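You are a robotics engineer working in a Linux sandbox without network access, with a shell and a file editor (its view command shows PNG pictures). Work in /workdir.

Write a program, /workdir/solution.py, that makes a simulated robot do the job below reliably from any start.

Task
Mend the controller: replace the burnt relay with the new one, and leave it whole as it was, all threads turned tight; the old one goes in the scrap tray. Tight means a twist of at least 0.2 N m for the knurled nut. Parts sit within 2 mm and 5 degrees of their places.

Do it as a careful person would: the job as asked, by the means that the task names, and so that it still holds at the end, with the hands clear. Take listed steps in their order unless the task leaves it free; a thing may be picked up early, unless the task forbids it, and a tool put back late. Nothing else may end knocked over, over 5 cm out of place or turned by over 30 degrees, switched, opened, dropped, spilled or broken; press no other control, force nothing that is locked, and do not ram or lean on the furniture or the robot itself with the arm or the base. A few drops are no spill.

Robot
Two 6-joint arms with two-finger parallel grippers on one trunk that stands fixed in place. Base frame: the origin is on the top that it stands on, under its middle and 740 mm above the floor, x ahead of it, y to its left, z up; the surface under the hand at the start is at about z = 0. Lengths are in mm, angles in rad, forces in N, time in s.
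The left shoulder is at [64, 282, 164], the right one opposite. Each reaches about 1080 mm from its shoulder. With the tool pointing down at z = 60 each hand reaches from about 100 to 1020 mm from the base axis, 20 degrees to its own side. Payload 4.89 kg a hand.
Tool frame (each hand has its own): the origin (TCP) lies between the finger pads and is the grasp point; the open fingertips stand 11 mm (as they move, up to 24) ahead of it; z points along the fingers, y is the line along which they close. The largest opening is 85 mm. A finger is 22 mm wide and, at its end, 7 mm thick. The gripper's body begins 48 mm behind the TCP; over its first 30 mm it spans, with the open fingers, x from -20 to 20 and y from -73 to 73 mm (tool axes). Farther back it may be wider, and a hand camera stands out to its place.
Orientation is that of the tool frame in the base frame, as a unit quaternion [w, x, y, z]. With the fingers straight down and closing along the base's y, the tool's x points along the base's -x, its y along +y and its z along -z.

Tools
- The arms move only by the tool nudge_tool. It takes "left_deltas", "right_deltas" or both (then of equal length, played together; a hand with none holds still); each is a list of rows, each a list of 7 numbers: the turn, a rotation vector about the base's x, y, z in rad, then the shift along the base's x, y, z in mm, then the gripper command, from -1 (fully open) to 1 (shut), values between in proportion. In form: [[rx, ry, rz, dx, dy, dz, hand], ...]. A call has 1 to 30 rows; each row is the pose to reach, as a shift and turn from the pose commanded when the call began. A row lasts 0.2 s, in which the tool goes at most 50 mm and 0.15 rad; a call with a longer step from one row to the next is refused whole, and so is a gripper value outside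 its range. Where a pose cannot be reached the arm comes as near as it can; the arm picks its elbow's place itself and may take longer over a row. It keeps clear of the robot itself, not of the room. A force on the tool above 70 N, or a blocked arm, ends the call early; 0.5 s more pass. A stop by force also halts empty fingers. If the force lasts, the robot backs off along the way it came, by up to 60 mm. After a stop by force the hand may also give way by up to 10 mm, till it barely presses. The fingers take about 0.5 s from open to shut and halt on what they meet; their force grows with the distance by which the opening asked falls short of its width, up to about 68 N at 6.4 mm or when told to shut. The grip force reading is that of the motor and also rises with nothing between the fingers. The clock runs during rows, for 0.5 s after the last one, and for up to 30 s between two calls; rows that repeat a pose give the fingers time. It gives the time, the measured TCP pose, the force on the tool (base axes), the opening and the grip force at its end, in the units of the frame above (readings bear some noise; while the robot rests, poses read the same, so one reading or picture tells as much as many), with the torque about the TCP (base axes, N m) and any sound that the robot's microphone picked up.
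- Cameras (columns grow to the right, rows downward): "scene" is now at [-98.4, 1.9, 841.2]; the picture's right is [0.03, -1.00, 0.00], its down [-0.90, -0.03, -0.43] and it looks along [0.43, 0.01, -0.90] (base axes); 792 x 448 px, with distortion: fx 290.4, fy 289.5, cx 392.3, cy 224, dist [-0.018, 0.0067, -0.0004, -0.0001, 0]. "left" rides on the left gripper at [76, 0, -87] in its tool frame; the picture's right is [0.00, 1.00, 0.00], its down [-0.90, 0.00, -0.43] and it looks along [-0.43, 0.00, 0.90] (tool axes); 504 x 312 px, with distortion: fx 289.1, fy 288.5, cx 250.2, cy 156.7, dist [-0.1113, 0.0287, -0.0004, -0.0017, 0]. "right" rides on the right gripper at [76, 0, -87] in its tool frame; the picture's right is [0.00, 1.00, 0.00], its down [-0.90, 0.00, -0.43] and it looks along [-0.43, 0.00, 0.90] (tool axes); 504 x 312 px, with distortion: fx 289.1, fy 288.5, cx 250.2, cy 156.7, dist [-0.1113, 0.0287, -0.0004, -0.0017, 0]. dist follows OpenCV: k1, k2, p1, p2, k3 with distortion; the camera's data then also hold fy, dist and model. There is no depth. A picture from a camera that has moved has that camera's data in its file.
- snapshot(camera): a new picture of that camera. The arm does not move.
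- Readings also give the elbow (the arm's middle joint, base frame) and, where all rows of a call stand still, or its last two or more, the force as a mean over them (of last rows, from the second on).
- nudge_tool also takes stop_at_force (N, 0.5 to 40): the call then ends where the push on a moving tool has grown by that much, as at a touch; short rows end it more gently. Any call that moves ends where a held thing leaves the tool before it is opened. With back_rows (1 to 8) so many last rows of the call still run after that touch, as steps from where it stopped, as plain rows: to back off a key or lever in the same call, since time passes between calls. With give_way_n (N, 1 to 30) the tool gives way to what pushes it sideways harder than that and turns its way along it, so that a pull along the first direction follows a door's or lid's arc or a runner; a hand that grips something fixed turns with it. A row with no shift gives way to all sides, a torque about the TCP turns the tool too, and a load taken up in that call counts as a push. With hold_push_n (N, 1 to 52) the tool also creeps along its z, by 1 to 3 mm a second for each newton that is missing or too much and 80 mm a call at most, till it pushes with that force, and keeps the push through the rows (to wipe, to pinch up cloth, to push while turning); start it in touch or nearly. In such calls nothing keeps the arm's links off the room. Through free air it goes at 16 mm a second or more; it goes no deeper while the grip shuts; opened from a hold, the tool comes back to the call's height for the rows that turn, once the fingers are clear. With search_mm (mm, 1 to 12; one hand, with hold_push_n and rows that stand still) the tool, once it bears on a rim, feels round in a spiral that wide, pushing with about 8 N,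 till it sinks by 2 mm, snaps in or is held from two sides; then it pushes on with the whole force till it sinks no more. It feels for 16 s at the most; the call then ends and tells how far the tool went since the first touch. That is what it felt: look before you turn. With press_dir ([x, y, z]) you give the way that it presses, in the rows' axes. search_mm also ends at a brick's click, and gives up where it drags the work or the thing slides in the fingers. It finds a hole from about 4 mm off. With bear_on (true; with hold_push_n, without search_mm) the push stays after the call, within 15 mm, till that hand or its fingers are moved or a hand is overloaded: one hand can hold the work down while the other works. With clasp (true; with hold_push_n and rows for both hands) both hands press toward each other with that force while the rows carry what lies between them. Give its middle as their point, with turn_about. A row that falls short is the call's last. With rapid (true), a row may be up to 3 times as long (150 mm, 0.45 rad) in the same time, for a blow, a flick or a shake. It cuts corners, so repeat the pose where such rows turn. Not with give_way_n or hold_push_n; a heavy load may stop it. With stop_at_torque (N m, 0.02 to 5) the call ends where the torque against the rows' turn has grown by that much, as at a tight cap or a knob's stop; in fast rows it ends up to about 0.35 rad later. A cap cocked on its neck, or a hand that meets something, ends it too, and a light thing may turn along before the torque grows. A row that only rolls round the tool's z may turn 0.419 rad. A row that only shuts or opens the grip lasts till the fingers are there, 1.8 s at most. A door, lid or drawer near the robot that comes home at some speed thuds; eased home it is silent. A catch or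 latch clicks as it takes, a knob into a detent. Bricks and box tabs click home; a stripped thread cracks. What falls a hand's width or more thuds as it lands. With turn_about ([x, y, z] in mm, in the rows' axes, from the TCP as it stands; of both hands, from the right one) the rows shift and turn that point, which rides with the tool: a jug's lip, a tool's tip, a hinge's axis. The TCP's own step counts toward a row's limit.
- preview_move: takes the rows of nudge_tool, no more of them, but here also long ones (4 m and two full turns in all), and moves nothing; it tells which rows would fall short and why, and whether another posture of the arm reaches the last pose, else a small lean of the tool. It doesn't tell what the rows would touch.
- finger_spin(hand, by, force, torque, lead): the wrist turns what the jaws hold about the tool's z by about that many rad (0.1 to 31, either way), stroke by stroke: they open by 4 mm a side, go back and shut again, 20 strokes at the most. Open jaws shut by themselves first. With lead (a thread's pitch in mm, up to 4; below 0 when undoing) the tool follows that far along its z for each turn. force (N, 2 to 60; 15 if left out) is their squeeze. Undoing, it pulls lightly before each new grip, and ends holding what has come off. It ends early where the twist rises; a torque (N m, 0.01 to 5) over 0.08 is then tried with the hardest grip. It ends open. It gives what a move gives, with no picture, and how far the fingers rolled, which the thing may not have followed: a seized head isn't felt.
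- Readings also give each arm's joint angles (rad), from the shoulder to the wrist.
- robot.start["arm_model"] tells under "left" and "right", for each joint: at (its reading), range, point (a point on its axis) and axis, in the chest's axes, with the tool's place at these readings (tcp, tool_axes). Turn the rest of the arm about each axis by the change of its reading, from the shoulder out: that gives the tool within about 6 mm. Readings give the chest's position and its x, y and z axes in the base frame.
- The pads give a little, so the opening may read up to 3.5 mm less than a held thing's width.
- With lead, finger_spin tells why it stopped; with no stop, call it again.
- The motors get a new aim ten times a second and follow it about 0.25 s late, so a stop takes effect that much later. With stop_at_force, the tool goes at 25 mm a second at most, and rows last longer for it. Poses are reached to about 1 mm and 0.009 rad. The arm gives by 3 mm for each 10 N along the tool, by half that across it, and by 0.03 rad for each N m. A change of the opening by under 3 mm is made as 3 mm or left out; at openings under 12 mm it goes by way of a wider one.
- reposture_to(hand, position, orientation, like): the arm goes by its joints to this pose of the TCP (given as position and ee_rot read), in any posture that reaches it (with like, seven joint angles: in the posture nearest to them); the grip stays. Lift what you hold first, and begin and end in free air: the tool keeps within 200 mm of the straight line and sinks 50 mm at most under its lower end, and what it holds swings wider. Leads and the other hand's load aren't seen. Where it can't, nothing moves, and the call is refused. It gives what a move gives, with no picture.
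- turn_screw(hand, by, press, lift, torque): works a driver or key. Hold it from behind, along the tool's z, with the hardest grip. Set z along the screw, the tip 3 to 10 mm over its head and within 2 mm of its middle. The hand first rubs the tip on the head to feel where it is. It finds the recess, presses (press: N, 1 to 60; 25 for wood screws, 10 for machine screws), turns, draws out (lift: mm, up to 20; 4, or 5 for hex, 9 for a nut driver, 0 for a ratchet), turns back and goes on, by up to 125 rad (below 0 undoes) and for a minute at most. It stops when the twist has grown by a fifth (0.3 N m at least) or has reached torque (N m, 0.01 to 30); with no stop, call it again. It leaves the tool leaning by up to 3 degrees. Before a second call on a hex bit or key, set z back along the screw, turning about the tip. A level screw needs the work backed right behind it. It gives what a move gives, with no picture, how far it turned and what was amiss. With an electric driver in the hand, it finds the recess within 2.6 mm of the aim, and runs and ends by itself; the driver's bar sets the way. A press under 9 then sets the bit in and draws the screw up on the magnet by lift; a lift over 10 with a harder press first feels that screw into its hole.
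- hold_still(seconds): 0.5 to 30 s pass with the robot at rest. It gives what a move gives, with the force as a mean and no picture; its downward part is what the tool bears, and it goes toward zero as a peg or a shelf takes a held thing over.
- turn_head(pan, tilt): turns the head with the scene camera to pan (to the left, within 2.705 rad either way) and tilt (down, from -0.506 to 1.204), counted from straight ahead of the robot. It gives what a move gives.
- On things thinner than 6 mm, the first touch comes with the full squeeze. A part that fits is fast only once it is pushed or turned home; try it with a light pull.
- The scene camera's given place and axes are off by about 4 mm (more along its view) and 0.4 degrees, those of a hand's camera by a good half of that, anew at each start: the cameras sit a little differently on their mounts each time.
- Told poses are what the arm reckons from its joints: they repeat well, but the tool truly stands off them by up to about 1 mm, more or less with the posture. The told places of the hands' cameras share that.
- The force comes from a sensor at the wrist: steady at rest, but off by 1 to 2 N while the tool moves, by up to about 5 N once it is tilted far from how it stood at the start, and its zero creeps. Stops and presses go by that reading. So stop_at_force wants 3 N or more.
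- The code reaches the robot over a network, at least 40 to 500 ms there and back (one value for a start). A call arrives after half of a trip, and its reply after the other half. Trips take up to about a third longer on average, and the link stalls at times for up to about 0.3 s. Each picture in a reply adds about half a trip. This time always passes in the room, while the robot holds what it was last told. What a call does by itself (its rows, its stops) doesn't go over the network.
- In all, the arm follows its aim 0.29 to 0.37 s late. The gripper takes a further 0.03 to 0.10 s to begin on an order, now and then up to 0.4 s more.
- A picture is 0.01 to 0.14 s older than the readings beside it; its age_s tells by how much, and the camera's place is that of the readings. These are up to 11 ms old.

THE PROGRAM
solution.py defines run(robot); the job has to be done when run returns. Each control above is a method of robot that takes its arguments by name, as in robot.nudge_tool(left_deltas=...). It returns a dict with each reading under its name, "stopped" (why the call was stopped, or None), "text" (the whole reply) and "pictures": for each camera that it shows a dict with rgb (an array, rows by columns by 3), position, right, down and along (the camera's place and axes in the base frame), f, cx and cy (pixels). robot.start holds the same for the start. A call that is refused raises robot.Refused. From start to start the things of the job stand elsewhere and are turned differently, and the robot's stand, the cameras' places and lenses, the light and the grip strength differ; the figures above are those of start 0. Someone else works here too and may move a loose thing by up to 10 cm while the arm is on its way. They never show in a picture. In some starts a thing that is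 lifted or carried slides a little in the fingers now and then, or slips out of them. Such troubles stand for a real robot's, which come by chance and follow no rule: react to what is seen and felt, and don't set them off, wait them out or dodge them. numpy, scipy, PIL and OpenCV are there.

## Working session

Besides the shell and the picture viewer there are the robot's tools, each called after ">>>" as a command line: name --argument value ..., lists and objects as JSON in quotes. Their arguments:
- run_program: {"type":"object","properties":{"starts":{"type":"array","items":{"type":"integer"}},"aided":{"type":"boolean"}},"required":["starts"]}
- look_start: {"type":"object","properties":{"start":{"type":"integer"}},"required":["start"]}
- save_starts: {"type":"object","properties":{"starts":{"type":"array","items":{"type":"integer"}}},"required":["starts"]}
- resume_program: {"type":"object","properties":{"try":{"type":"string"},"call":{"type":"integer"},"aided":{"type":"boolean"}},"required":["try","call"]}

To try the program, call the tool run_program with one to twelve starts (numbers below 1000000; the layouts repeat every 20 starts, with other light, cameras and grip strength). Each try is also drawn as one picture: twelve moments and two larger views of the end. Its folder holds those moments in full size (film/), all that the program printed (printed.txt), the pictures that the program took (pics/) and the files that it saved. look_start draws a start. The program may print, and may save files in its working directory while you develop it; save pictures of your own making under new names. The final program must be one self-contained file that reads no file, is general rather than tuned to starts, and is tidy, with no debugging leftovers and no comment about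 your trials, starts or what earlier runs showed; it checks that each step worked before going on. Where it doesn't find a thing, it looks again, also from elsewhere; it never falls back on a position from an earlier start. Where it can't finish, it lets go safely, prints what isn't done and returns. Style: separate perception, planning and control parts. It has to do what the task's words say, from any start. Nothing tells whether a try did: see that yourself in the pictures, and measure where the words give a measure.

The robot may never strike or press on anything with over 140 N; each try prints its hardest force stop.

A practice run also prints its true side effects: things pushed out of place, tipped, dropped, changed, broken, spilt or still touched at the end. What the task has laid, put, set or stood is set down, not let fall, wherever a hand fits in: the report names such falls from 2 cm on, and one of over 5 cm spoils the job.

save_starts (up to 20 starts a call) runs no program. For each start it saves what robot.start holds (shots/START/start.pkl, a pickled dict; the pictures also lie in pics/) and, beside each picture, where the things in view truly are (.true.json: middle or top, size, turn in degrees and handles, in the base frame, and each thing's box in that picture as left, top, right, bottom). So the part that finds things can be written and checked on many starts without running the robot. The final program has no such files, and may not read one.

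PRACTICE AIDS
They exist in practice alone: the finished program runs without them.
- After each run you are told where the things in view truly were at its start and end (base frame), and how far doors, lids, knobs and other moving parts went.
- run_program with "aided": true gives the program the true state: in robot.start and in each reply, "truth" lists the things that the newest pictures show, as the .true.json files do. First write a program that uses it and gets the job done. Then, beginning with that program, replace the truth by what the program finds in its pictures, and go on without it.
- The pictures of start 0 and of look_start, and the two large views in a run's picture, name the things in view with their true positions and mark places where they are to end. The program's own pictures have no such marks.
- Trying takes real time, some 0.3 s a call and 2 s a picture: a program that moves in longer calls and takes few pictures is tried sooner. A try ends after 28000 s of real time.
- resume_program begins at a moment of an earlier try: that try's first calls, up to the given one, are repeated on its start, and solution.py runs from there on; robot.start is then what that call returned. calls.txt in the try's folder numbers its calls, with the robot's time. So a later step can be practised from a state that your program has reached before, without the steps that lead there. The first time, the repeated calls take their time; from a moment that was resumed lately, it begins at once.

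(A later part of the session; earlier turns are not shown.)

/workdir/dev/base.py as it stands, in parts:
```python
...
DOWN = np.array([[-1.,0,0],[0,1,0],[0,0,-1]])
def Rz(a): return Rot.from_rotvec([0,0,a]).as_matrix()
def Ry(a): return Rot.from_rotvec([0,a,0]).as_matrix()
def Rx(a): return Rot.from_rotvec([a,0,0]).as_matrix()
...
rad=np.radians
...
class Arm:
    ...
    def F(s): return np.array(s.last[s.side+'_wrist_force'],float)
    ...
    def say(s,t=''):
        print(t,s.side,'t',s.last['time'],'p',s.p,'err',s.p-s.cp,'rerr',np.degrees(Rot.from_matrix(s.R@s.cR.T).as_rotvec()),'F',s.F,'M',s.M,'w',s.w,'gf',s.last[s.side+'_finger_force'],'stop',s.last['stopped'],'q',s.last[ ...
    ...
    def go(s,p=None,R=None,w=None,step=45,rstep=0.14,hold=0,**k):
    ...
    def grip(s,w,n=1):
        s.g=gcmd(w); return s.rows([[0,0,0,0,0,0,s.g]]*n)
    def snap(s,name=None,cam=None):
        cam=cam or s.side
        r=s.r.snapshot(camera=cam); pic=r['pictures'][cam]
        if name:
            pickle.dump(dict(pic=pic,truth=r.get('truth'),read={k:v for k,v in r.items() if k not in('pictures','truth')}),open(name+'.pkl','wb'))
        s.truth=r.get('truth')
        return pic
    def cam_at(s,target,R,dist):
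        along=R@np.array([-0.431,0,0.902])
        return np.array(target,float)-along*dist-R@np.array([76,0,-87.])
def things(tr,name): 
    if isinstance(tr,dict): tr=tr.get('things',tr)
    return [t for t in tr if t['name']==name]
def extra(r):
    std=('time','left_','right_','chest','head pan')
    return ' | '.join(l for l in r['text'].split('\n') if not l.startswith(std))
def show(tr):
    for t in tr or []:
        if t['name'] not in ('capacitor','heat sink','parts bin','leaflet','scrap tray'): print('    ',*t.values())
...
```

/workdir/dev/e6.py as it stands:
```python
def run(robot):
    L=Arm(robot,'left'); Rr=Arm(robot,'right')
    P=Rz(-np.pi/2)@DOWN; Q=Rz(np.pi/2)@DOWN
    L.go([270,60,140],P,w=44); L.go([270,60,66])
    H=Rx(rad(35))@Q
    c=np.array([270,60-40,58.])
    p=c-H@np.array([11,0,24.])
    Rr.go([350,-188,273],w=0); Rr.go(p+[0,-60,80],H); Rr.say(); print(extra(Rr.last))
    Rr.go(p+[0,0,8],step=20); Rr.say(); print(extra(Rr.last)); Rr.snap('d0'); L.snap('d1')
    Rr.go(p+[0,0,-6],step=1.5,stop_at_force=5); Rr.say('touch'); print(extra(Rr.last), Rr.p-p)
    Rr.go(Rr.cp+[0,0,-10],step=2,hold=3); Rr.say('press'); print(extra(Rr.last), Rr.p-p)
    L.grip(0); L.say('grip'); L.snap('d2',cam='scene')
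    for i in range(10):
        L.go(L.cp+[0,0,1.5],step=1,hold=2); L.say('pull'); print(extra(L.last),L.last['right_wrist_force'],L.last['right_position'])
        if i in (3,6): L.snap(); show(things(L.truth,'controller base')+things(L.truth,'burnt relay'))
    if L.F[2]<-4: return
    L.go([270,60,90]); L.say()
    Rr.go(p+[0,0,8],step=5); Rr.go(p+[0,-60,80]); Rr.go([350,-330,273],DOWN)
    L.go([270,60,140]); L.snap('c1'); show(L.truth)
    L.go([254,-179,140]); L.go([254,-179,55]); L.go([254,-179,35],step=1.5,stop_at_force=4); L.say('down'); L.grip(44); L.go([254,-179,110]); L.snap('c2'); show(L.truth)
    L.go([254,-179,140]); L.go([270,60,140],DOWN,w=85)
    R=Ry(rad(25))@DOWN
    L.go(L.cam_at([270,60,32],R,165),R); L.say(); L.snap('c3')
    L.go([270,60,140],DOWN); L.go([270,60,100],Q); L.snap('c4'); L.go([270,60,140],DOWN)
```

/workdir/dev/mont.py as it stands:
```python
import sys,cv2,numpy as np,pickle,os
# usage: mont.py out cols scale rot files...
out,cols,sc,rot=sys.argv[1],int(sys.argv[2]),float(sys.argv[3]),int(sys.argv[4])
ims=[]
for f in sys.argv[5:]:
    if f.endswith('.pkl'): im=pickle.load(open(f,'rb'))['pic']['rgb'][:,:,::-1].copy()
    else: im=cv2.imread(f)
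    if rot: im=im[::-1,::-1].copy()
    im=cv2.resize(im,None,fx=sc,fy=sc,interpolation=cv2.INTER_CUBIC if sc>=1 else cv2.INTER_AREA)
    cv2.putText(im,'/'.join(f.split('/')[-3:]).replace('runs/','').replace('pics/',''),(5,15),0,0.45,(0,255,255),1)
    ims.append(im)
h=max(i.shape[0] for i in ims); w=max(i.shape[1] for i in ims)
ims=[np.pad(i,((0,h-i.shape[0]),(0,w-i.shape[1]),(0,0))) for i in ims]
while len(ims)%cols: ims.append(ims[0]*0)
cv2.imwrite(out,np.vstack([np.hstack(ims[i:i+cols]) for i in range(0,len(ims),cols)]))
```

View /workdir/tmp/a.png

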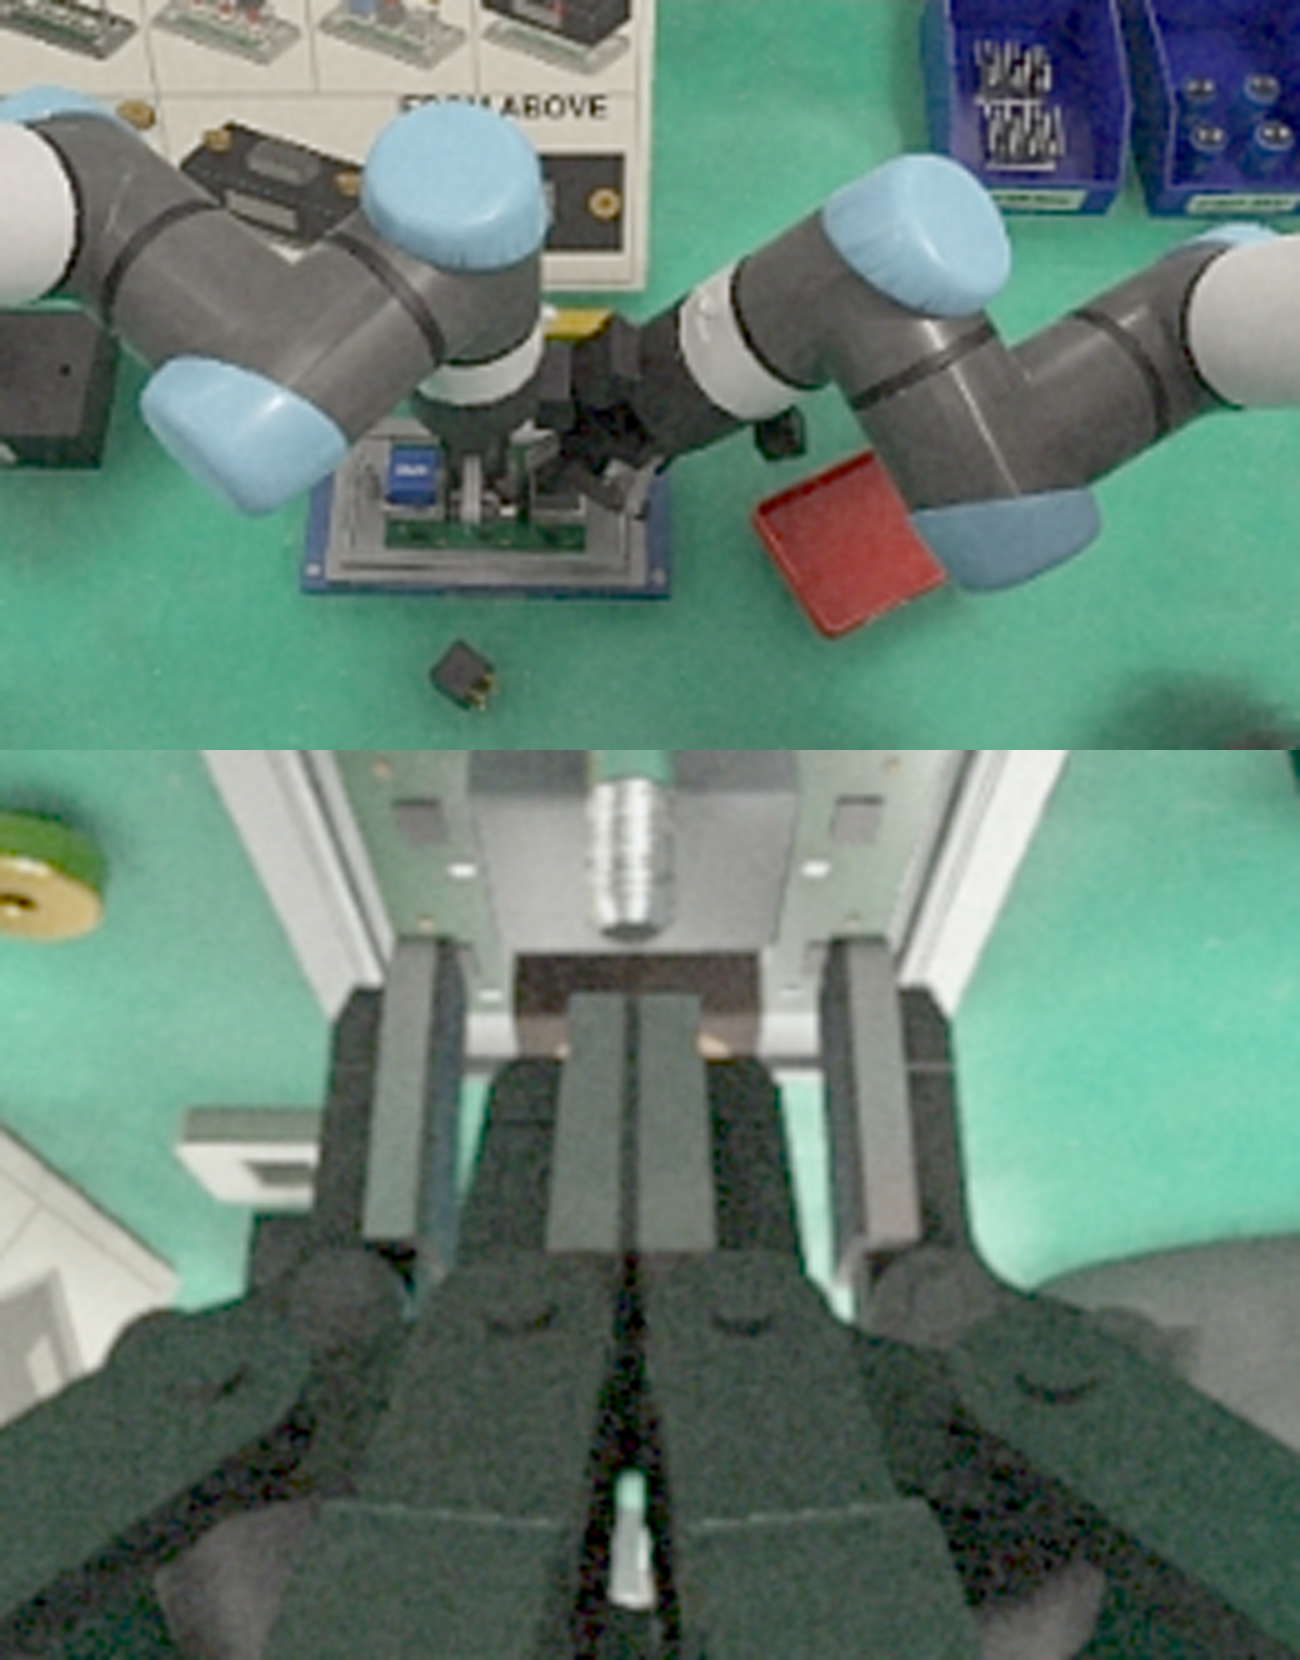

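```bash
cd /workdir && cat > dev/e7.py <<'EOF'
def run(robot):
    L=Arm(robot,'left'); Rr=Arm(robot,'right')
    Q=Rz(np.pi/2)@DOWN
    L.go([300,150,358]); L.go([300,150,200],DOWN,w=44)
    H=Rx(rad(64.5))@Q
    Rr.go([400,-188,340]); Rr.go(Rr.cam_at([300,150,265],H,260),H); Rr.say(); print(extra(Rr.last))
    def shot(n):
        pic=Rr.snap(); pickle.dump(dict(pic=pic,p=L.p,R=L.R),open(n+'.pkl','wb'))
    shot('g0'); L.grip(0); shot('g1'); L.go(R=Rz(-np.pi/2)@DOWN,rstep=.41); shot('g2'); L.grip(28); shot('g3'); L.grip(44); shot('g4'); L.grip(85); shot('g5')
EOF
cat dev/base.py dev/e7.py > solution.py
```

```text
(no output)
```

>>> run_program --starts '[1]'

```text
start 1: the program ran to its end; ended at 18 s after 15 calls; force stops 0; side effects: none; picture: runs/009_start1/film.png
truly, at the start (base frame, mm): finned lid middle [270.0, 60.0, 56.0], turned -90.0 degrees; new relay middle [393.0, -4.0, 14.0], turned 10.0 degrees; knurled nut middle [270.0, 132.0, 78.0], turned -90.0 degrees; knurled nut middle [270.0, -12.0, 78.0], turned -90.0 degrees; scrap tray top [298.0, -183.0, 4.0], turned -66.0 degrees; leaflet middle [547.0, 73.0, 133.0], turned -88.0 degrees; heat sink middle [560.0, -306.0, 14.0], turned -91.0 degrees; parts bin middle [590.0, -305.0, 35.0], turned -91.0 degrees; heat sink middle [619.0, -305.0, 14.0], turned -92.0 degrees; capacitor middle [545.0, -428.0, 23.0], turned -88.0 degrees; capacitor middle [588.0, -429.0, 23.0], turned -87.0 degrees; scrap tray middle [298.0, -183.0, 11.0], turned -66.0 degrees; parts bin middle [590.0, -450.0, 35.0], turned -88.0 degrees; capacitor middle [547.0, -474.0, 23.0], turned -90.0 degrees; capacitor middle [590.0, -474.0, 23.0], turned -88.0 degrees; controller base middle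 [270.0, 60.0, 44.0], turned -90.0 degrees
truly, at the end (base frame, mm): finned lid middle [270.0, 60.0, 56.0], turned -90.0 degrees; new relay middle [393.0, -4.0, 14.0], turned 10.0 degrees; knurled nut middle [270.0, 132.0, 78.0], turned -90.0 degrees; knurled nut middle [270.0, -12.0, 78.0], turned -90.0 degrees; scrap tray top [298.0, -183.0, 4.0], turned -66.0 degrees; controller base middle [270.0, 60.0, 44.0], turned -90.0 degrees; leaflet middle [547.0, 73.0, 133.0], turned -88.0 degrees; scrap tray middle [298.0, -183.0, 11.0], turned -66.0 degrees
 right t 8.9 p [299.9   1.  296.3] err [-0.1  -0.33  0.34] rerr [-0.27 -0.27 -0.17] F [-2.1 -2.4 -1.1] M [ 0.3  -0.14 -0.3 ] w 85.1 gf 0.2 stop None q [0.264, -0.316, 0.0, 2.466, 2.653, 0.52, -1.011] {}
right joints allow a turn about the tool's z of: [4.014, -1.92]
```

```bash
cd /workdir; cat runs/009_start1/printed.txt; python3 - <<'EOF'
import pickle,cv2,numpy as np
def proj(pic,P):
    M=np.array([pic['right'],pic['down'],pic['along']]); c=(P-pic['position'])@M.T
    K=np.array([[pic['f'],0,pic['cx']],[0,pic['fy'],pic['cy']],[0,0,1]])
    return cv2.projectPoints(c.reshape(-1,3),np.zeros(3),np.zeros(3),K,np.array(pic['dist']))[0].reshape(P.shape[:-1]+(2,))
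ims=[]
for i in range(6):
    d=pickle.load(open(f'/workdir/runs/009_start1/g{i}.pkl','rb'))
    s=3
    a,b=np.meshgrid(np.arange(-100,110,1/s),np.arange(-170,40,1/s))
    ax=0 if i<2 else 1
    P=d['p']+a[...,None]*d['R'][:,ax]+b[...,None]*d['R'][:,2]
    uv=proj(d['pic'],P).astype(np.float32)
    im=cv2.remap(d['pic']['rgb'][:,:,::-1].copy(),uv[...,0],uv[...,1],cv2.INTER_CUBIC)
    im=(255*(im/255.)**0.55).astype(np.uint8)
    for v in range(-100,110,20):
        cv2.line(im,((v+100)*s,0),((v+100)*s,700),(0,200,255),1); cv2.putText(im,str(v),((v+100)*s,625),0,.4,(0,0,255))
    for v in range(-160,40,20):
        cv2.line(im,(0,(v+170)*s),(700,(v+170)*s),(0,200,255),1); cv2.putText(im,str(v),(0,(v+170)*s),0,.4,(0,0,255))
    ims.append(im)
cv2.imwrite('/workdir/tmp/a.png',np.vstack([np.hstack(ims[:3]),np.hstack(ims[3:])]))
EOF
```

```text
 right t 8.9 p [299.9   1.  296.3] err [-0.1  -0.33  0.34] rerr [-0.27 -0.27 -0.17] F [-2.1 -2.4 -1.1] M [ 0.3  -0.14 -0.3 ] w 85.1 gf 0.2 stop None q [0.264, -0.316, 0.0, 2.466, 2.653, 0.52, -1.011] {}
right joints allow a turn about the tool's z of: [4.014, -1.92]
```

View /workdir/tmp/a.png

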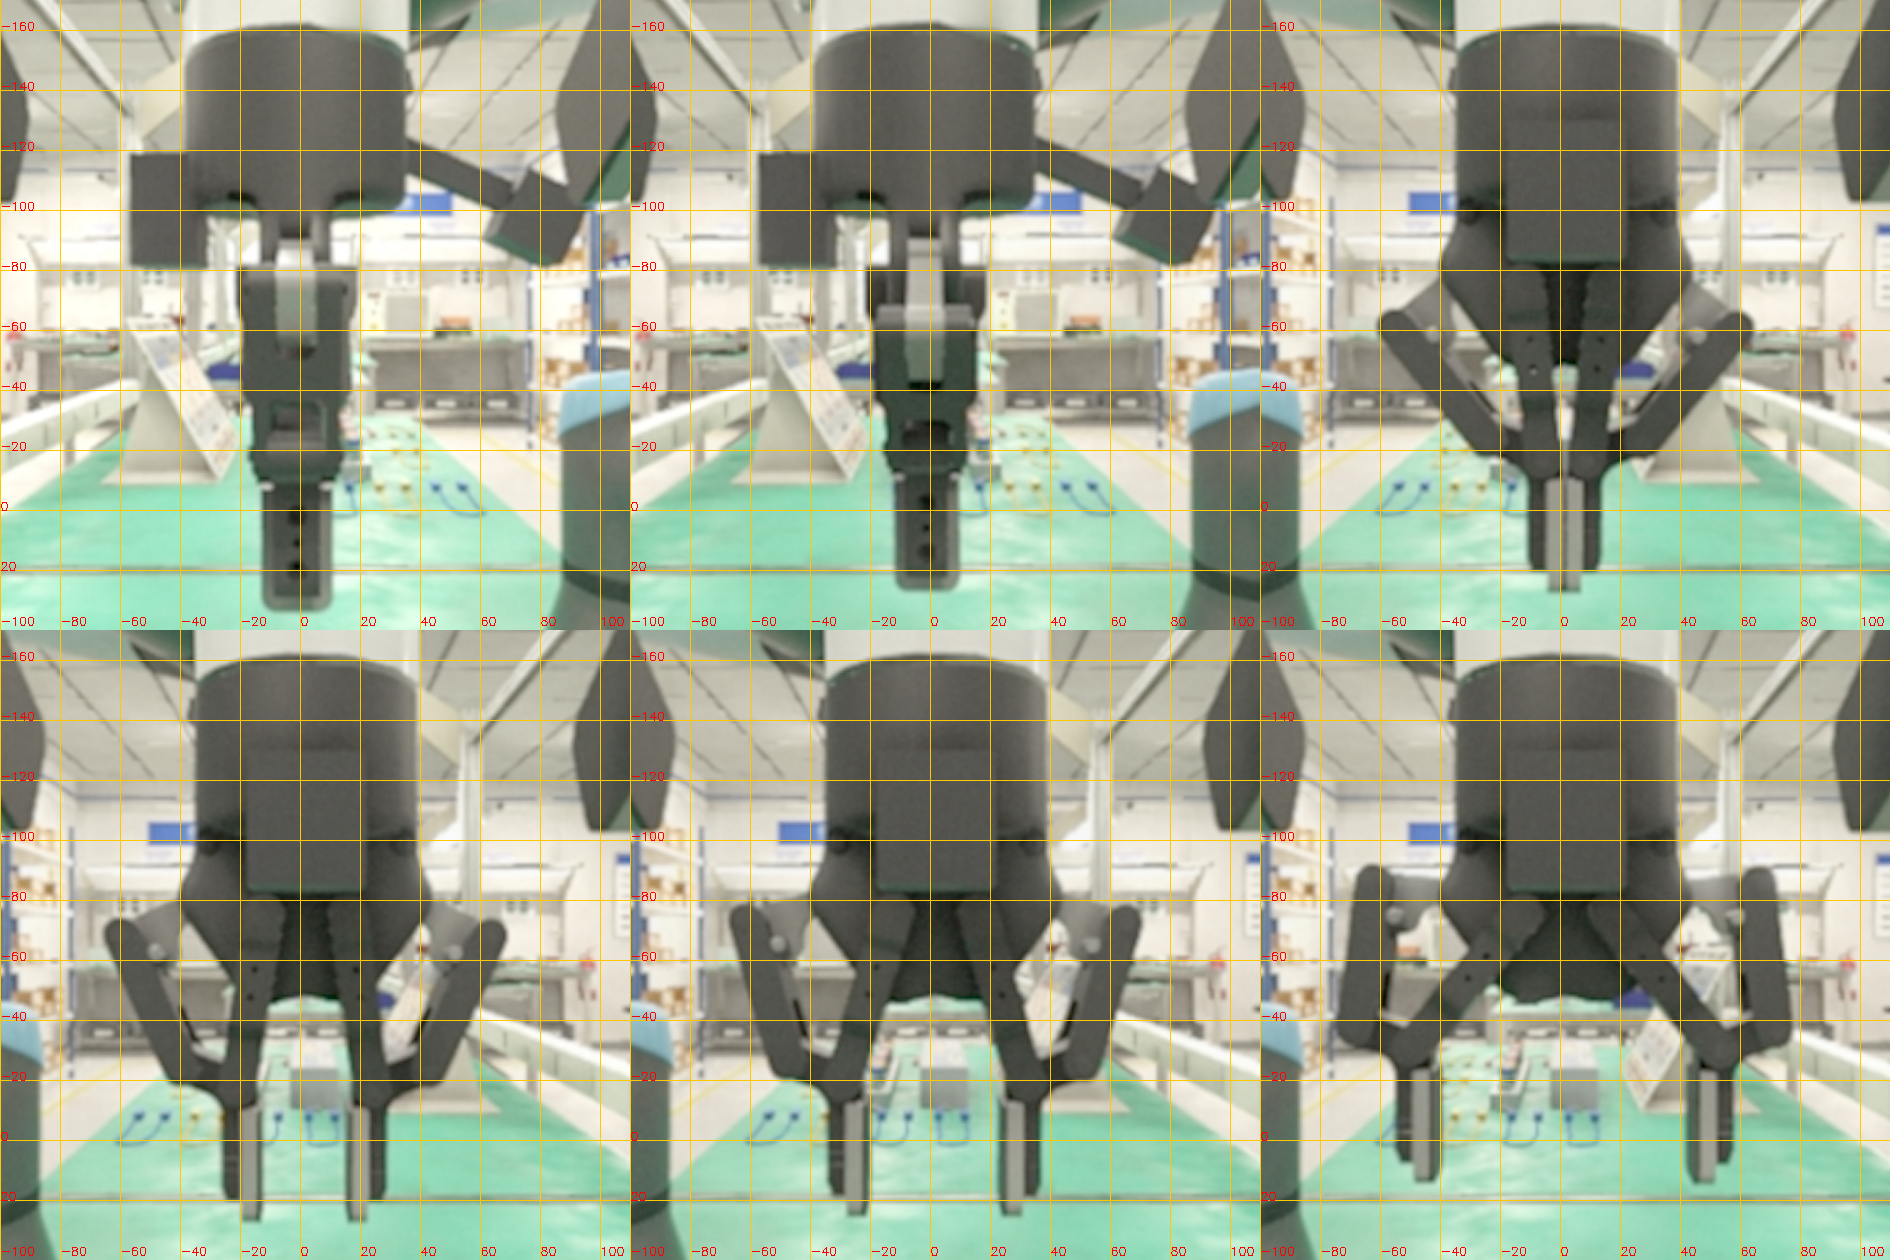

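```bash
cd /workdir && cat > dev/e6.py <<'EOF'
def run(robot):
    L=Arm(robot,'left'); Rr=Arm(robot,'right')
    P=Rx(rad(-20))@Rz(-np.pi/2)@DOWN; Q=Rz(np.pi/2)@DOWN
    g=np.array([270,60,47.])-P[:,2]*17
    L.go(g+[0,0,70],P,w=44); L.go(g); L.say()
    H=Rx(rad(40))@Q
    c=np.array([270,60-38,58.])
    p=c-H@np.array([11,0,24.])
    Rr.go([350,-188,273],w=0); Rr.go(p+[0,-60,80],H); Rr.say(); print(extra(Rr.last))
    Rr.go(p+[0,0,8],step=20); Rr.say(); print(extra(Rr.last))
    Rr.go(p+[0,0,-6],step=1.5,stop_at_force=5); Rr.say('touch'); print(extra(Rr.last), Rr.p-p)
    f=45*np.array([0,np.sin(rad(22)),-np.cos(rad(22))])
    C=H@np.diag([.15,.15,.3])@H.T
    Rr.go(Rr.cp+C@f,step=2,hold=3); Rr.say('press'); print(extra(Rr.last), Rr.p-p)
    Rr.go(Rr.cp+C@(f+Rr.F),step=2,hold=3); Rr.say('press'); print(extra(Rr.last), Rr.p-p)
    L.grip(0); L.say('grip'); L.snap('d2'); show(L.truth)
    for i in range(12):
        L.go(L.cp+[0,0,1.5],step=1,hold=2); L.say('pull'); print(extra(L.last),L.last['right_wrist_force'],L.last['right_position'])
        if i in (6,8,11): L.snap(); show(things(L.truth,'controller base')+things(L.truth,'burnt relay'))
    if L.F[2]<-6: return
    L.go(g+[0,0,30]); L.say()
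    Rr.go(p+[0,0,8],step=5); Rr.go(p+[0,-60,80]); Rr.go([350,-330,273],DOWN)
    L.go(g+[0,0,70]); L.snap('c1'); show(L.truth)
    d=g-[270,60,47]
    L.go(d+[254,-179,120]); L.go(d+[254,-179,37]); L.go(d+[254,-179,20],step=1.5,stop_at_force=4); L.say('down'); L.grip(44); L.go([254,-179,110]); L.snap('c2'); show(L.truth)
    L.go([254,-179,140]); L.go([270,60,140],DOWN,w=85)
    R=Ry(rad(25))@DOWN
    L.go(L.cam_at([270,60,32],R,165),R); L.say(); L.snap('c3')
    L.go([270,60,140],DOWN); L.go([270,60,100],Q); L.snap('c4'); L.go([270,60,140],DOWN)
EOF
cat dev/base.py dev/e6.py > solution.py
```

```text
(no output)
```

>>> resume_program --try "006_start0" --call 126 --aided true

```text
start 0: the program ran to its end; ended at 474 s after 45 calls; force stops 0; side effects: none; picture: runs/010_start0/film.png
truly, at the start (base frame, mm): finned lid middle [270.0, 60.0, 56.0], turned -90.0 degrees; new relay middle [154.0, 68.0, 14.0], turned -125.0 degrees; knurled nut middle [270.0, 132.0, 78.0], turned -90.0 degrees; knurled nut middle [270.0, -12.0, 78.0], turned -90.0 degrees; scrap tray top [254.0, -179.0, 4.0], turned -62.0 degrees; parts bin middle [590.0, -305.0, 35.0], turned -91.0 degrees; heat sink middle [560.0, -306.0, 14.0], turned -91.0 degrees; heat sink middle [619.0, -305.0, 14.0], turned -92.0 degrees; leaflet middle [525.0, 173.0, 133.0], turned -89.0 degrees; capacitor middle [545.0, -428.0, 23.0], turned -88.0 degrees; capacitor middle [588.0, -428.0, 23.0], turned -87.0 degrees; parts bin middle [590.0, -450.0, 35.0], turned -88.0 degrees; capacitor middle [547.0, -474.0, 23.0], turned -90.0 degrees; scrap tray middle [254.0, -179.0, 11.0], turned -62.0 degrees; capacitor middle [590.0, -473.0, 23.0], turned -88.0 degrees; controller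 base middle [270.0, 60.0, 44.0], turned -90.0 degrees
truly, at the end (base frame, mm): hold-down bar middle [405.0, 60.0, 5.0], turned -90.0 degrees; finned lid middle [339.0, 400.0, 34.0], turned -90.0 degrees; timer relay middle [270.0, 104.0, 41.0], turned -90.0 degrees; new relay middle [154.0, 68.0, 14.0], turned -125.0 degrees; pump relay middle [270.0, 17.0, 42.0], turned -90.0 degrees; knurled nut middle [369.0, 100.0, 7.0], turned -84.0 degrees; knurled nut middle [369.0, 20.0, 7.0], turned -54.0 degrees; burnt relay middle [253.0, -179.0, 21.0], turned -90.0 degrees; scrap tray top [254.0, -179.0, 4.0], turned -62.0 degrees; controller base middle [270.0, 60.0, 44.0], turned -90.0 degrees; scrap tray middle [254.0, -179.0, 11.0], turned -62.0 degrees; leaflet middle [525.0, 173.0, 133.0], turned -89.0 degrees; capacitor middle [545.0, -428.0, 23.0], turned -88.0 degrees; heat sink middle [560.0, -306.0, 14.0], turned -91.0 degrees; capacitor middle [547.0, -474.0, 23.0], turned -90.0 degrees; parts bin middle [590.0, -305.0, 35.0], turned -91.0 degrees
-0.02  0.  ] w 28.1 gf 67.4 stop None q [0.508, -0.094, 0.0, 2.522, 2.604, 1.265, -1.035] {}
left joints allow a turn about the tool's z of: [1.92, -4.014] [-3.3, -19.9, 38.8] [269.9, 17.3, 83.6]
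     controller base [270.0, 60.0, 44.0] [176.0, 92.0, 68.0] -90.0 0 [10.0, 78.0]
     burnt relay [269.0, 60.0, 59.0] [28.0, 28.0, 34.0] -90.0 0 [42.0, 76.0]
 left t 443.3 p [269.5  66.5  93.2] err [-0.5   0.69  0.23] rerr [-0.04 -0.   -0.  ] F [ 0.2 -0.5 -0.7] M [ 0.06  0.01 -0.02] w 28.1 gf 67.6 stop None q [0.508, -0.131, 0.0, 2.506, 2.552, 1.265, -1.035] {}
     hold-down bar [405.0, 60.0, 5.0] [160.0, 18.0, 10.0] -90.0 0 [0.0, 10.0]
     finned lid [339.0, 400.0, 34.0] [176.0, 92.0, 67.0] -90.0 0 [0.0, 67.0]
     timer relay [270.0, 104.0, 41.0] [28.0, 28.0, 34.0] -90.0 0 [24.0, 58.0]
     new relay [154.0, 68.0, 14.0] [28.0, 28.0, 34.0] -125.0 90 [0.0, 28.0]
     pump relay [270.0, 17.0, 42.0] [28.0, 28.0, 34.0] -90.0 3 [24.0, 59.0]
     knurled nut [369.0, 100.0, 7.0] [26.0, 26.0, 14.0] -84.0 0 [0.0, 14.0]
     knurled nut [369.0, 20.0, 7.0] [26.0, 26.0, 14.0] -54.0 0 [0.0, 14.0]
     burnt relay [269.0, 60.0, 111.0] [28.0, 28.0, 34.0] -90.0 0 [94.0, 128.0]
     controller base [270.0, 60.0, 44.0] [176.0, 92.0, 68.0] -90.0 0 [10.0, 78.0]
down left t 456.7 p [ 253.3 -172.8   46. ] err [0. 0. 0.] rerr [0. 0. 0.] F [0.6 0.3 0.7] M [-0.08  0.05 -0.01] w 28.1 gf 67.6 stop stopped in row 8 (left hand): the force on the tool changed by as much as was asked; the commanded pose now lies on the row's line, as far along as the tool got q [0.958, 0.447, 0.0, 2.007, 2.745, 1.37, -0.583] {}
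     hold-down bar [405.0, 60.0, 5.0] [160.0, 18.0, 10.0] -90.0 0 [0.0, 10.0]
     finned lid [339.0, 400.0, 34.0] [176.0, 92.0, 67.0] -90.0 0 [0.0, 67.0]
     timer relay [270.0, 104.0, 41.0] [28.0, 28.0, 34.0] -90.0 0 [24.0, 58.0]
     new relay [154.0, 68.0, 14.0] [28.0, 28.0, 34.0] -125.0 90 [0.0, 28.0]
     pump relay [270.0, 17.0, 42.0] [28.0, 28.0, 34.0] -90.0 3 [24.0, 59.0]
     knurled nut [369.0, 100.0, 7.0] [26.0, 26.0, 14.0] -84.0 0 [0.0, 14.0]
     knurled nut [369.0, 20.0, 7.0] [26.0, 26.0, 14.0] -54.0 0 [0.0, 14.0]
     burnt relay [253.0, -179.0, 21.0] [28.0, 28.0, 34.0] -90.0 0 [4.0, 38.0]
     controller base [270.0, 60.0, 44.0] [176.0, 92.0, 68.0] -90.0 0 [10.0, 78.0]
 left t 465.2 p [300.8  59.8  86.8] err [ 0.24 -0.2   0.83] rerr [ 0.05 -0.04  0.22] F [-0.9 -0.2 -2. ] M [0.   0.02 0.  ] w 85.3 gf 0.1 stop None q [0.536, 0.178, 0.0, 2.047, 1.845, 1.353, 0.496] {}
```

```bash
cd /workdir; sed -e 's/ q \[.*//' -e "s/.*joints allow a turn about the tool's z of: \[[^]]*\]//" runs/010_start0/printed.txt | cut -c1-200 | head -55; python3 dev/mont.py tmp/a.png 2 1.8 1 runs/010_start0/c?.pkl; tail -1 runs/010_start0/calls.txt
```

```text
 left t 406.3 p [269.6  66.2  63.1] err [-0.4   0.39  0.13] rerr [-0.2   0.16 -0.03] F [0.  0.2 0.5] M [ 0.   -0.02  0.02] w 44.1 gf 0.0 stop None
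 right t 411.5 p [269.5 -44.9 163.9] err [-0.5   0.1   0.44] rerr [0.05 0.15 0.06] F [ 1.1 -2.   0.7] M [0.13 0.16 0.09] w 0.0 gf 38.1 stop None

 right t 413.4 p [270.   15.1  91.3] err [ 0.    0.1  -0.16] rerr [0.1  0.26 0.01] F [ 0.8 -1.8  0.7] M [0.12 0.14 0.06] w 0.0 gf 38.4 stop None

touch right t 415.7 p [270.1  15.   83.4] err [0. 0. 0.] rerr [0. 0. 0.] F [ 1.1 -1.4  0.9] M [0.13 0.14 0.11] w 0.0 gf 38.1 stop stopped in row 8 (right hand): the force on the tool changed by as muc
 | stopped in row 8 (right hand): the force on the tool changed by as much as was asked; the commanded pose now lies on the row's line, as far along as the tool got [ 0.1   0.   -0.06]
press right t 418.5 p [269.9  16.8  83.5] err [-0.2  -4.86 11.28] rerr [-0.08 -0.44  0.01] F [ -2.3 -20.6  33.9] M [-0.14  0.24  0.12] w 0.0 gf 58.2 stop None
 [-0.1   1.8   0.04]
press right t 420.1 p [269.9  17.   83.5] err [ 0.14 -4.44 12.86] rerr [ 0.08 -0.44  0.01] F [ -3.2 -20.6  38.9] M [-0.09  0.27  0.12] w 0.0 gf 57.4 stop None
 [-0.1   2.    0.04]
grip left t 422.0 p [270.1  66.4  63.6] err [0.1  0.59 0.63] rerr [-0.12 -0.08  0.01] F [3.1 0.  1.1] M [0.07 0.01 0.  ] w 28.1 gf 67.6 stop None
     hold-down bar [405.0, 60.0, 5.0] [160.0, 18.0, 10.0] -90.0 0 [0.0, 10.0]
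     finned lid [339.0, 400.0, 34.0] [176.0, 92.0, 67.0] -90.0 0 [0.0, 67.0]
     timer relay [270.0, 104.0, 41.0] [28.0, 28.0, 34.0] -90.0 0 [24.0, 58.0]
     new relay [154.0, 68.0, 14.0] [28.0, 28.0, 34.0] -125.0 90 [0.0, 28.0]
     pump relay [270.0, 17.0, 42.0] [28.0, 28.0, 34.0] -90.0 3 [24.0, 59.0]
     knurled nut [369.0, 100.0, 7.0] [26.0, 26.0, 14.0] -84.0 0 [0.0, 14.0]
     knurled nut [369.0, 20.0, 7.0] [26.0, 26.0, 14.0] -54.0 0 [0.0, 14.0]
     burnt relay [270.0, 60.0, 41.0] [28.0, 28.0, 34.0] -90.0 0 [24.0, 58.0]
     controller base [270.0, 60.0, 44.0] [176.0, 92.0, 68.0] -90.0 0 [10.0, 78.0]
pull left t 423.9 p [270.1  66.4  63.6] err [ 0.1   0.59 -0.87] rerr [-0.12 -0.24  0.04] F [ 4.8 -0.6 -3.5] M [ 0.04 -0.07  0.01] w 28.1 gf 67.3 stop None
 [-3.4, -20.4, 38.9] [269.9, 17.2, 83.5]
pull left t 425.5 p [270.   66.4  63.6] err [ 0.    0.59 -2.37] rerr [-0.12 -0.24  0.04] F [ 5.7 -0.9 -6.3] M [ 0.03 -0.09 -0.01] w 28.1 gf 67.7 stop None
 [-3.3, -20.2, 39.3] [269.9, 17.2, 83.6]
pull left t 427.1 p [270.   66.4  63.6] err [ 0.    0.59 -3.87] rerr [-0.11 -0.23  0.12] F [  6.9  -2.  -12.4] M [ 0.04 -0.2   0.01] w 28.1 gf 68.3 stop None
 [-3.3, -20.3, 38.9] [269.9, 17.2, 83.6]
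pull left t 428.7 p [270.   66.3  63.6] err [ 0.    0.49 -5.37] rerr [-0.12 -0.24  0.04] F [  4.4  -2.3 -14. ] M [ 0.02 -0.23  0.01] w 28.1 gf 68.0 stop None
 [-3.2, -20.3, 38.9] [269.9, 17.2, 83.6]
pull left t 430.3 p [269.9  66.3  63.6] err [-0.1   0.49 -6.87] rerr [-0.03 -0.31  0.14] F [  9.1  -3.  -20.6] M [ 0.03 -0.22 -0.01] w 28.1 gf 68.2 stop None
 [-3.7, -20.2, 39.0] [269.9, 17.2, 83.6]
pull left t 431.9 p [270.   66.3  63.6] err [ 0.    0.49 -8.37] rerr [ 0.13 -0.15  0.11] F [  7.1  -3.7 -23. ] M [ 0.03 -0.27 -0.01] w 28.1 gf 67.9 stop None
 [-3.3, -20.2, 39.4] [269.9, 17.2, 83.6]
pull left t 433.5 p [270.   66.2  63.7] err [ 0.    0.39 -9.77] rerr [ 0.21 -0.23  0.12] F [  8.5  -4.7 -28.4] M [ 0.04 -0.3   0.  ] w 28.1 gf 67.9 stop None
 [-3.4, -20.0, 39.0] [269.9, 17.2, 83.6]
     controller base [270.0, 60.0, 44.0] [176.0, 92.0, 68.0] -90.0 0 [10.0, 78.0]
     burnt relay [270.0, 60.0, 41.0] [28.0, 28.0, 34.0] -90.0 0 [24.0, 58.0]
pull left t 435.4 p [269.9  66.2  63.7] err [ -0.1    0.39 -11.27] rerr [ 0.21 -0.23  0.12] F [  9.3  -5.5 -31.3] M [ 0.08 -0.34  0.  ] w 28.1 gf 67.8 stop None
 [-3.4, -20.1, 39.2] [269.9, 17.2, 83.6]
pull left t 437.0 p [270.   66.3  65.7] err [  0.     0.49 -10.77] rerr [ 0.3  -0.16  0.03] F [  9.8  -5.5 -31.7] M [ 0.08 -0.3  -0.02] w 28.1 gf 67.8 stop None
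 [-3.4, -20.0, 39.2] [269.9, 17.3, 83.6]
     controller base [270.0, 60.0, 44.0] [176.0, 92.0, 68.0] -90.0 0 [10.0, 78.0]
     burnt relay [269.0, 60.0, 43.0] [28.0, 28.0, 34.0] -90.0 1 [26.0, 61.0]
pull left t 438.8 p [269.9  66.2  66.8] err [ -0.1    0.39 -11.17] rerr [ 0.21 -0.23  0.12] F [  9.9  -5.6 -31.5] M [ 0.13 -0.28 -0.04] w 28.1 gf 67.4 stop None
 [-3.6, -20.0, 39.5] [269.9, 17.3, 83.6]
pull left t 440.4 p [269.8  66.2  79.4] err [-0.2   0.39 -0.07] rerr [-0.2 -0.  -0. ] F [-0.4 -0.3  0. ] M [ 0.06 -0.08  0.01] w 28.1 gf 67.9 stop None
 | heard: pop [-3.3, -19.8, 38.9] [269.9, 17.3, 83.6]
pull left t 442.0 p [269.9  66.4  81.4] err [-0.1   0.59  0.43] rerr [-0.2 -0.  -0. ] F [ 0.  -0.5 -0.7] M [ 0.06 -0.02  0.  ] w 28.1 gf 67.4 stop None
 [-3.3, -19.9, 38.8] [269.9, 17.3, 83.6]
     controller base [270.0, 60.0, 44.0] [176.0, 92.0, 68.0] -90.0 0 [10.0, 78.0]
     burnt relay [269.0, 60.0, 59.0] [28.0, 28.0, 34.0] -90.0 0 [42.0, 76.0]
 left t 443.3 p [269.5  66.5  93.2] err [-0.5   0.69  0.23] rerr [-0.04 -0.   -0.  ] F [ 0.2 -0.5 -0.7] M [ 0.06  0.01 -0.02] w 28.1 gf 67.6 stop None
     hold-down bar [405.0, 60.0, 5.0] [160.0, 18.0, 10.0] -90.0 0 [0.0, 10.0]
     finned lid [339.0, 400.0, 34.0] [176.0, 92.0, 67.0] -90.0 0 [0.0, 67.0]
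     timer relay [270.0, 104.0, 41.0] [28.0, 28.0, 34.0] -90.0 0 [24.0, 58.0]
171 473.8 s nudge_tool
```

View /workdir/tmp/a.png

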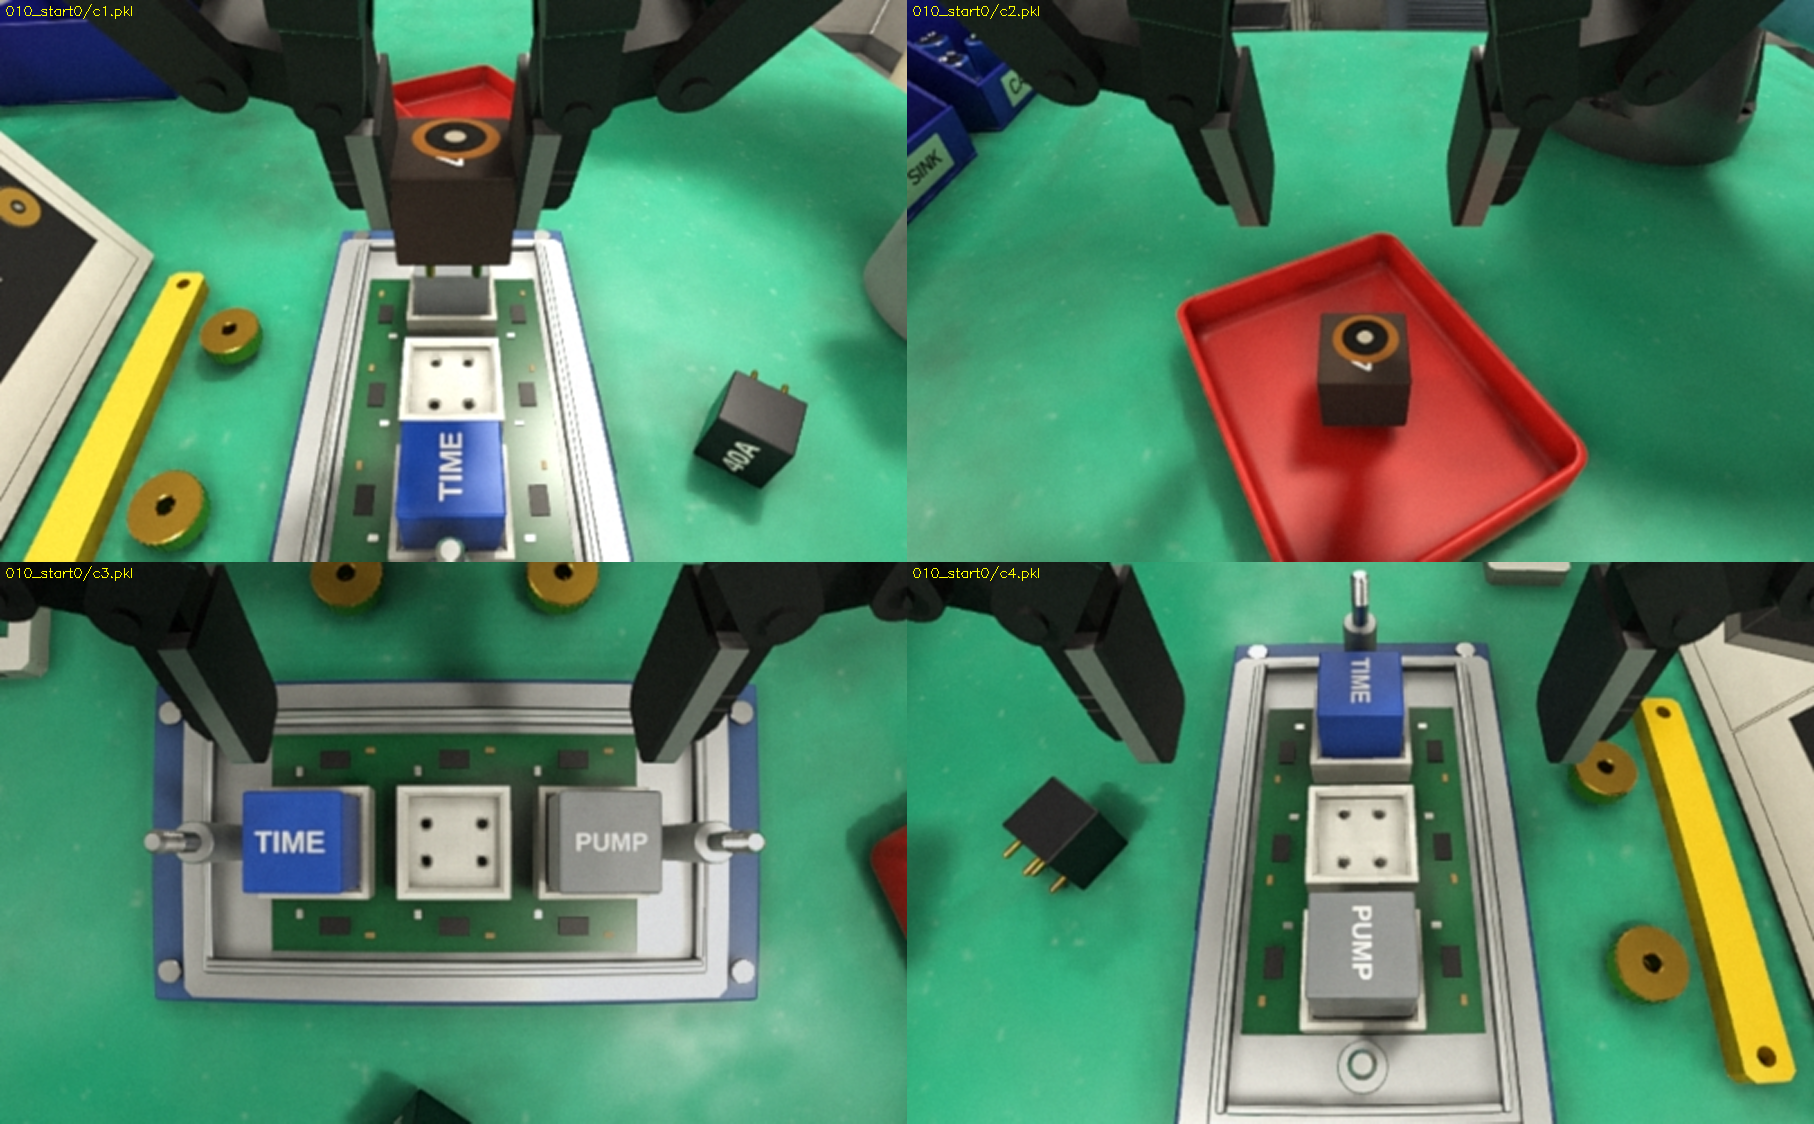

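```bash
cd /workdir && cat > dev/e8.py <<'EOF'
def run(robot):
    L=Arm(robot,'left')
    P=Rz(-np.pi/2)@DOWN; Q=Rz(np.pi/2)@DOWN
    def tell(n,*names):
        L.snap(n)
        for k in names: show(things(L.truth,k))
        return np.array(things(L.truth,names[0])[0]['centre']) if things(L.truth,names[0]) else None
    A=Rz(rad(55))@DOWN
    L.go([154,68,140],A,w=44); L.go([154,68,29]); L.grip(0); L.say('grip'); tell('r0','new relay')
    L.go([154,68,45]); L.go([150,20,45],Q); L.go([150,20,25],step=1.5,stop_at_force=4); L.say(); L.grip(44); L.go([150,20,70]); c=tell('r1','new relay')
    T=Rx(rad(-48))@Q
    L.go(c+[0,0,1]-T[:,2]*55,T); tell('r2','new relay'); L.go(c+[0,0,1]-T[:,2]*19); L.say(); L.grip(0); L.say('grip'); tell('r3','new relay')
    L.go(L.cp+[0,0,25]); T2=Rx(rad(42))@Q
    L.go(c+[0,0,30]-T2[:,2]*19,T2); L.say(); print(extra(L.last)); tell('r4','new relay')
    L.go(L.cp-[0,0,30],step=1.5,stop_at_force=4); L.say('down'); tell('r5','new relay'); L.grip(44); L.go(L.cp+[0,0,50]); L.go([150,20,75],Q); c=tell('r6','new relay')
    L.go([c[0],c[1],42]); L.grip(0); L.say('grip'); tell('r7','new relay')
    L.go([c[0],c[1],130]); L.go([270,60,130]); L.go([270,60,85]); L.say(); c=tell('r8','new relay','controller base')
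    L.go([270,60,60],step=1,stop_at_force=6); L.say('touch'); tell('r9','new relay')
    for i in range(8):
        L.go(L.cp-[0,0,2.5],step=1,hold=2); L.say('push'); print(extra(L.last))
        if L.F[2]>48: break
    tell('r10','new relay')
    L.go([270,60,L.p[2]+2.5],step=3,hold=2); L.say('pull'); L.go([270,60,L.p[2]],step=3,hold=2); L.grip(44); L.go([270,60,140]); tell('r11','new relay','pump relay')
    # bar
    L.go([405,60,140],w=32); L.go([405,60,26]); L.grip(0); L.say('bar'); tell('s0','hold-down bar'); L.go([405,60,120]); L.go([270.5,60,120]); L.go([270.5,60,108]); tell('s1','hold-down bar')
    L.go([270.5,60,80],step=1.5,stop_at_force=4); L.say('down'); tell('s2','hold-down bar'); L.grip(32); L.go([270,60,170]); tell('s3','hold-down bar')
    L.go([339.5,400,170],w=55); L.go([339.5,400,76]); L.grip(0); tell('t0','finned lid'); L.go([339.5,400,175]); L.go([270.5,60,175]); tell('t1','finned lid')
    L.go([270.5,60,115],step=4,stop_at_force=4); tell('t2','finned lid'); L.go([270.5,60,92],step=1.5,stop_at_force=4); L.say('down'); tell('t3','finned lid'); L.grip(55); L.go([270,60,150]); tell('t4','finned lid')
    L.go([369.5,100,150],Q,w=40); L.go([369.5,100,27]); L.grip(22); tell('u0','knurled nut'); L.go([369.5,100,130]); L.go([270.3,132,130]); L.say()
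EOF
cat dev/base.py dev/e8.py > solution.py
```

```text
(no output)
```

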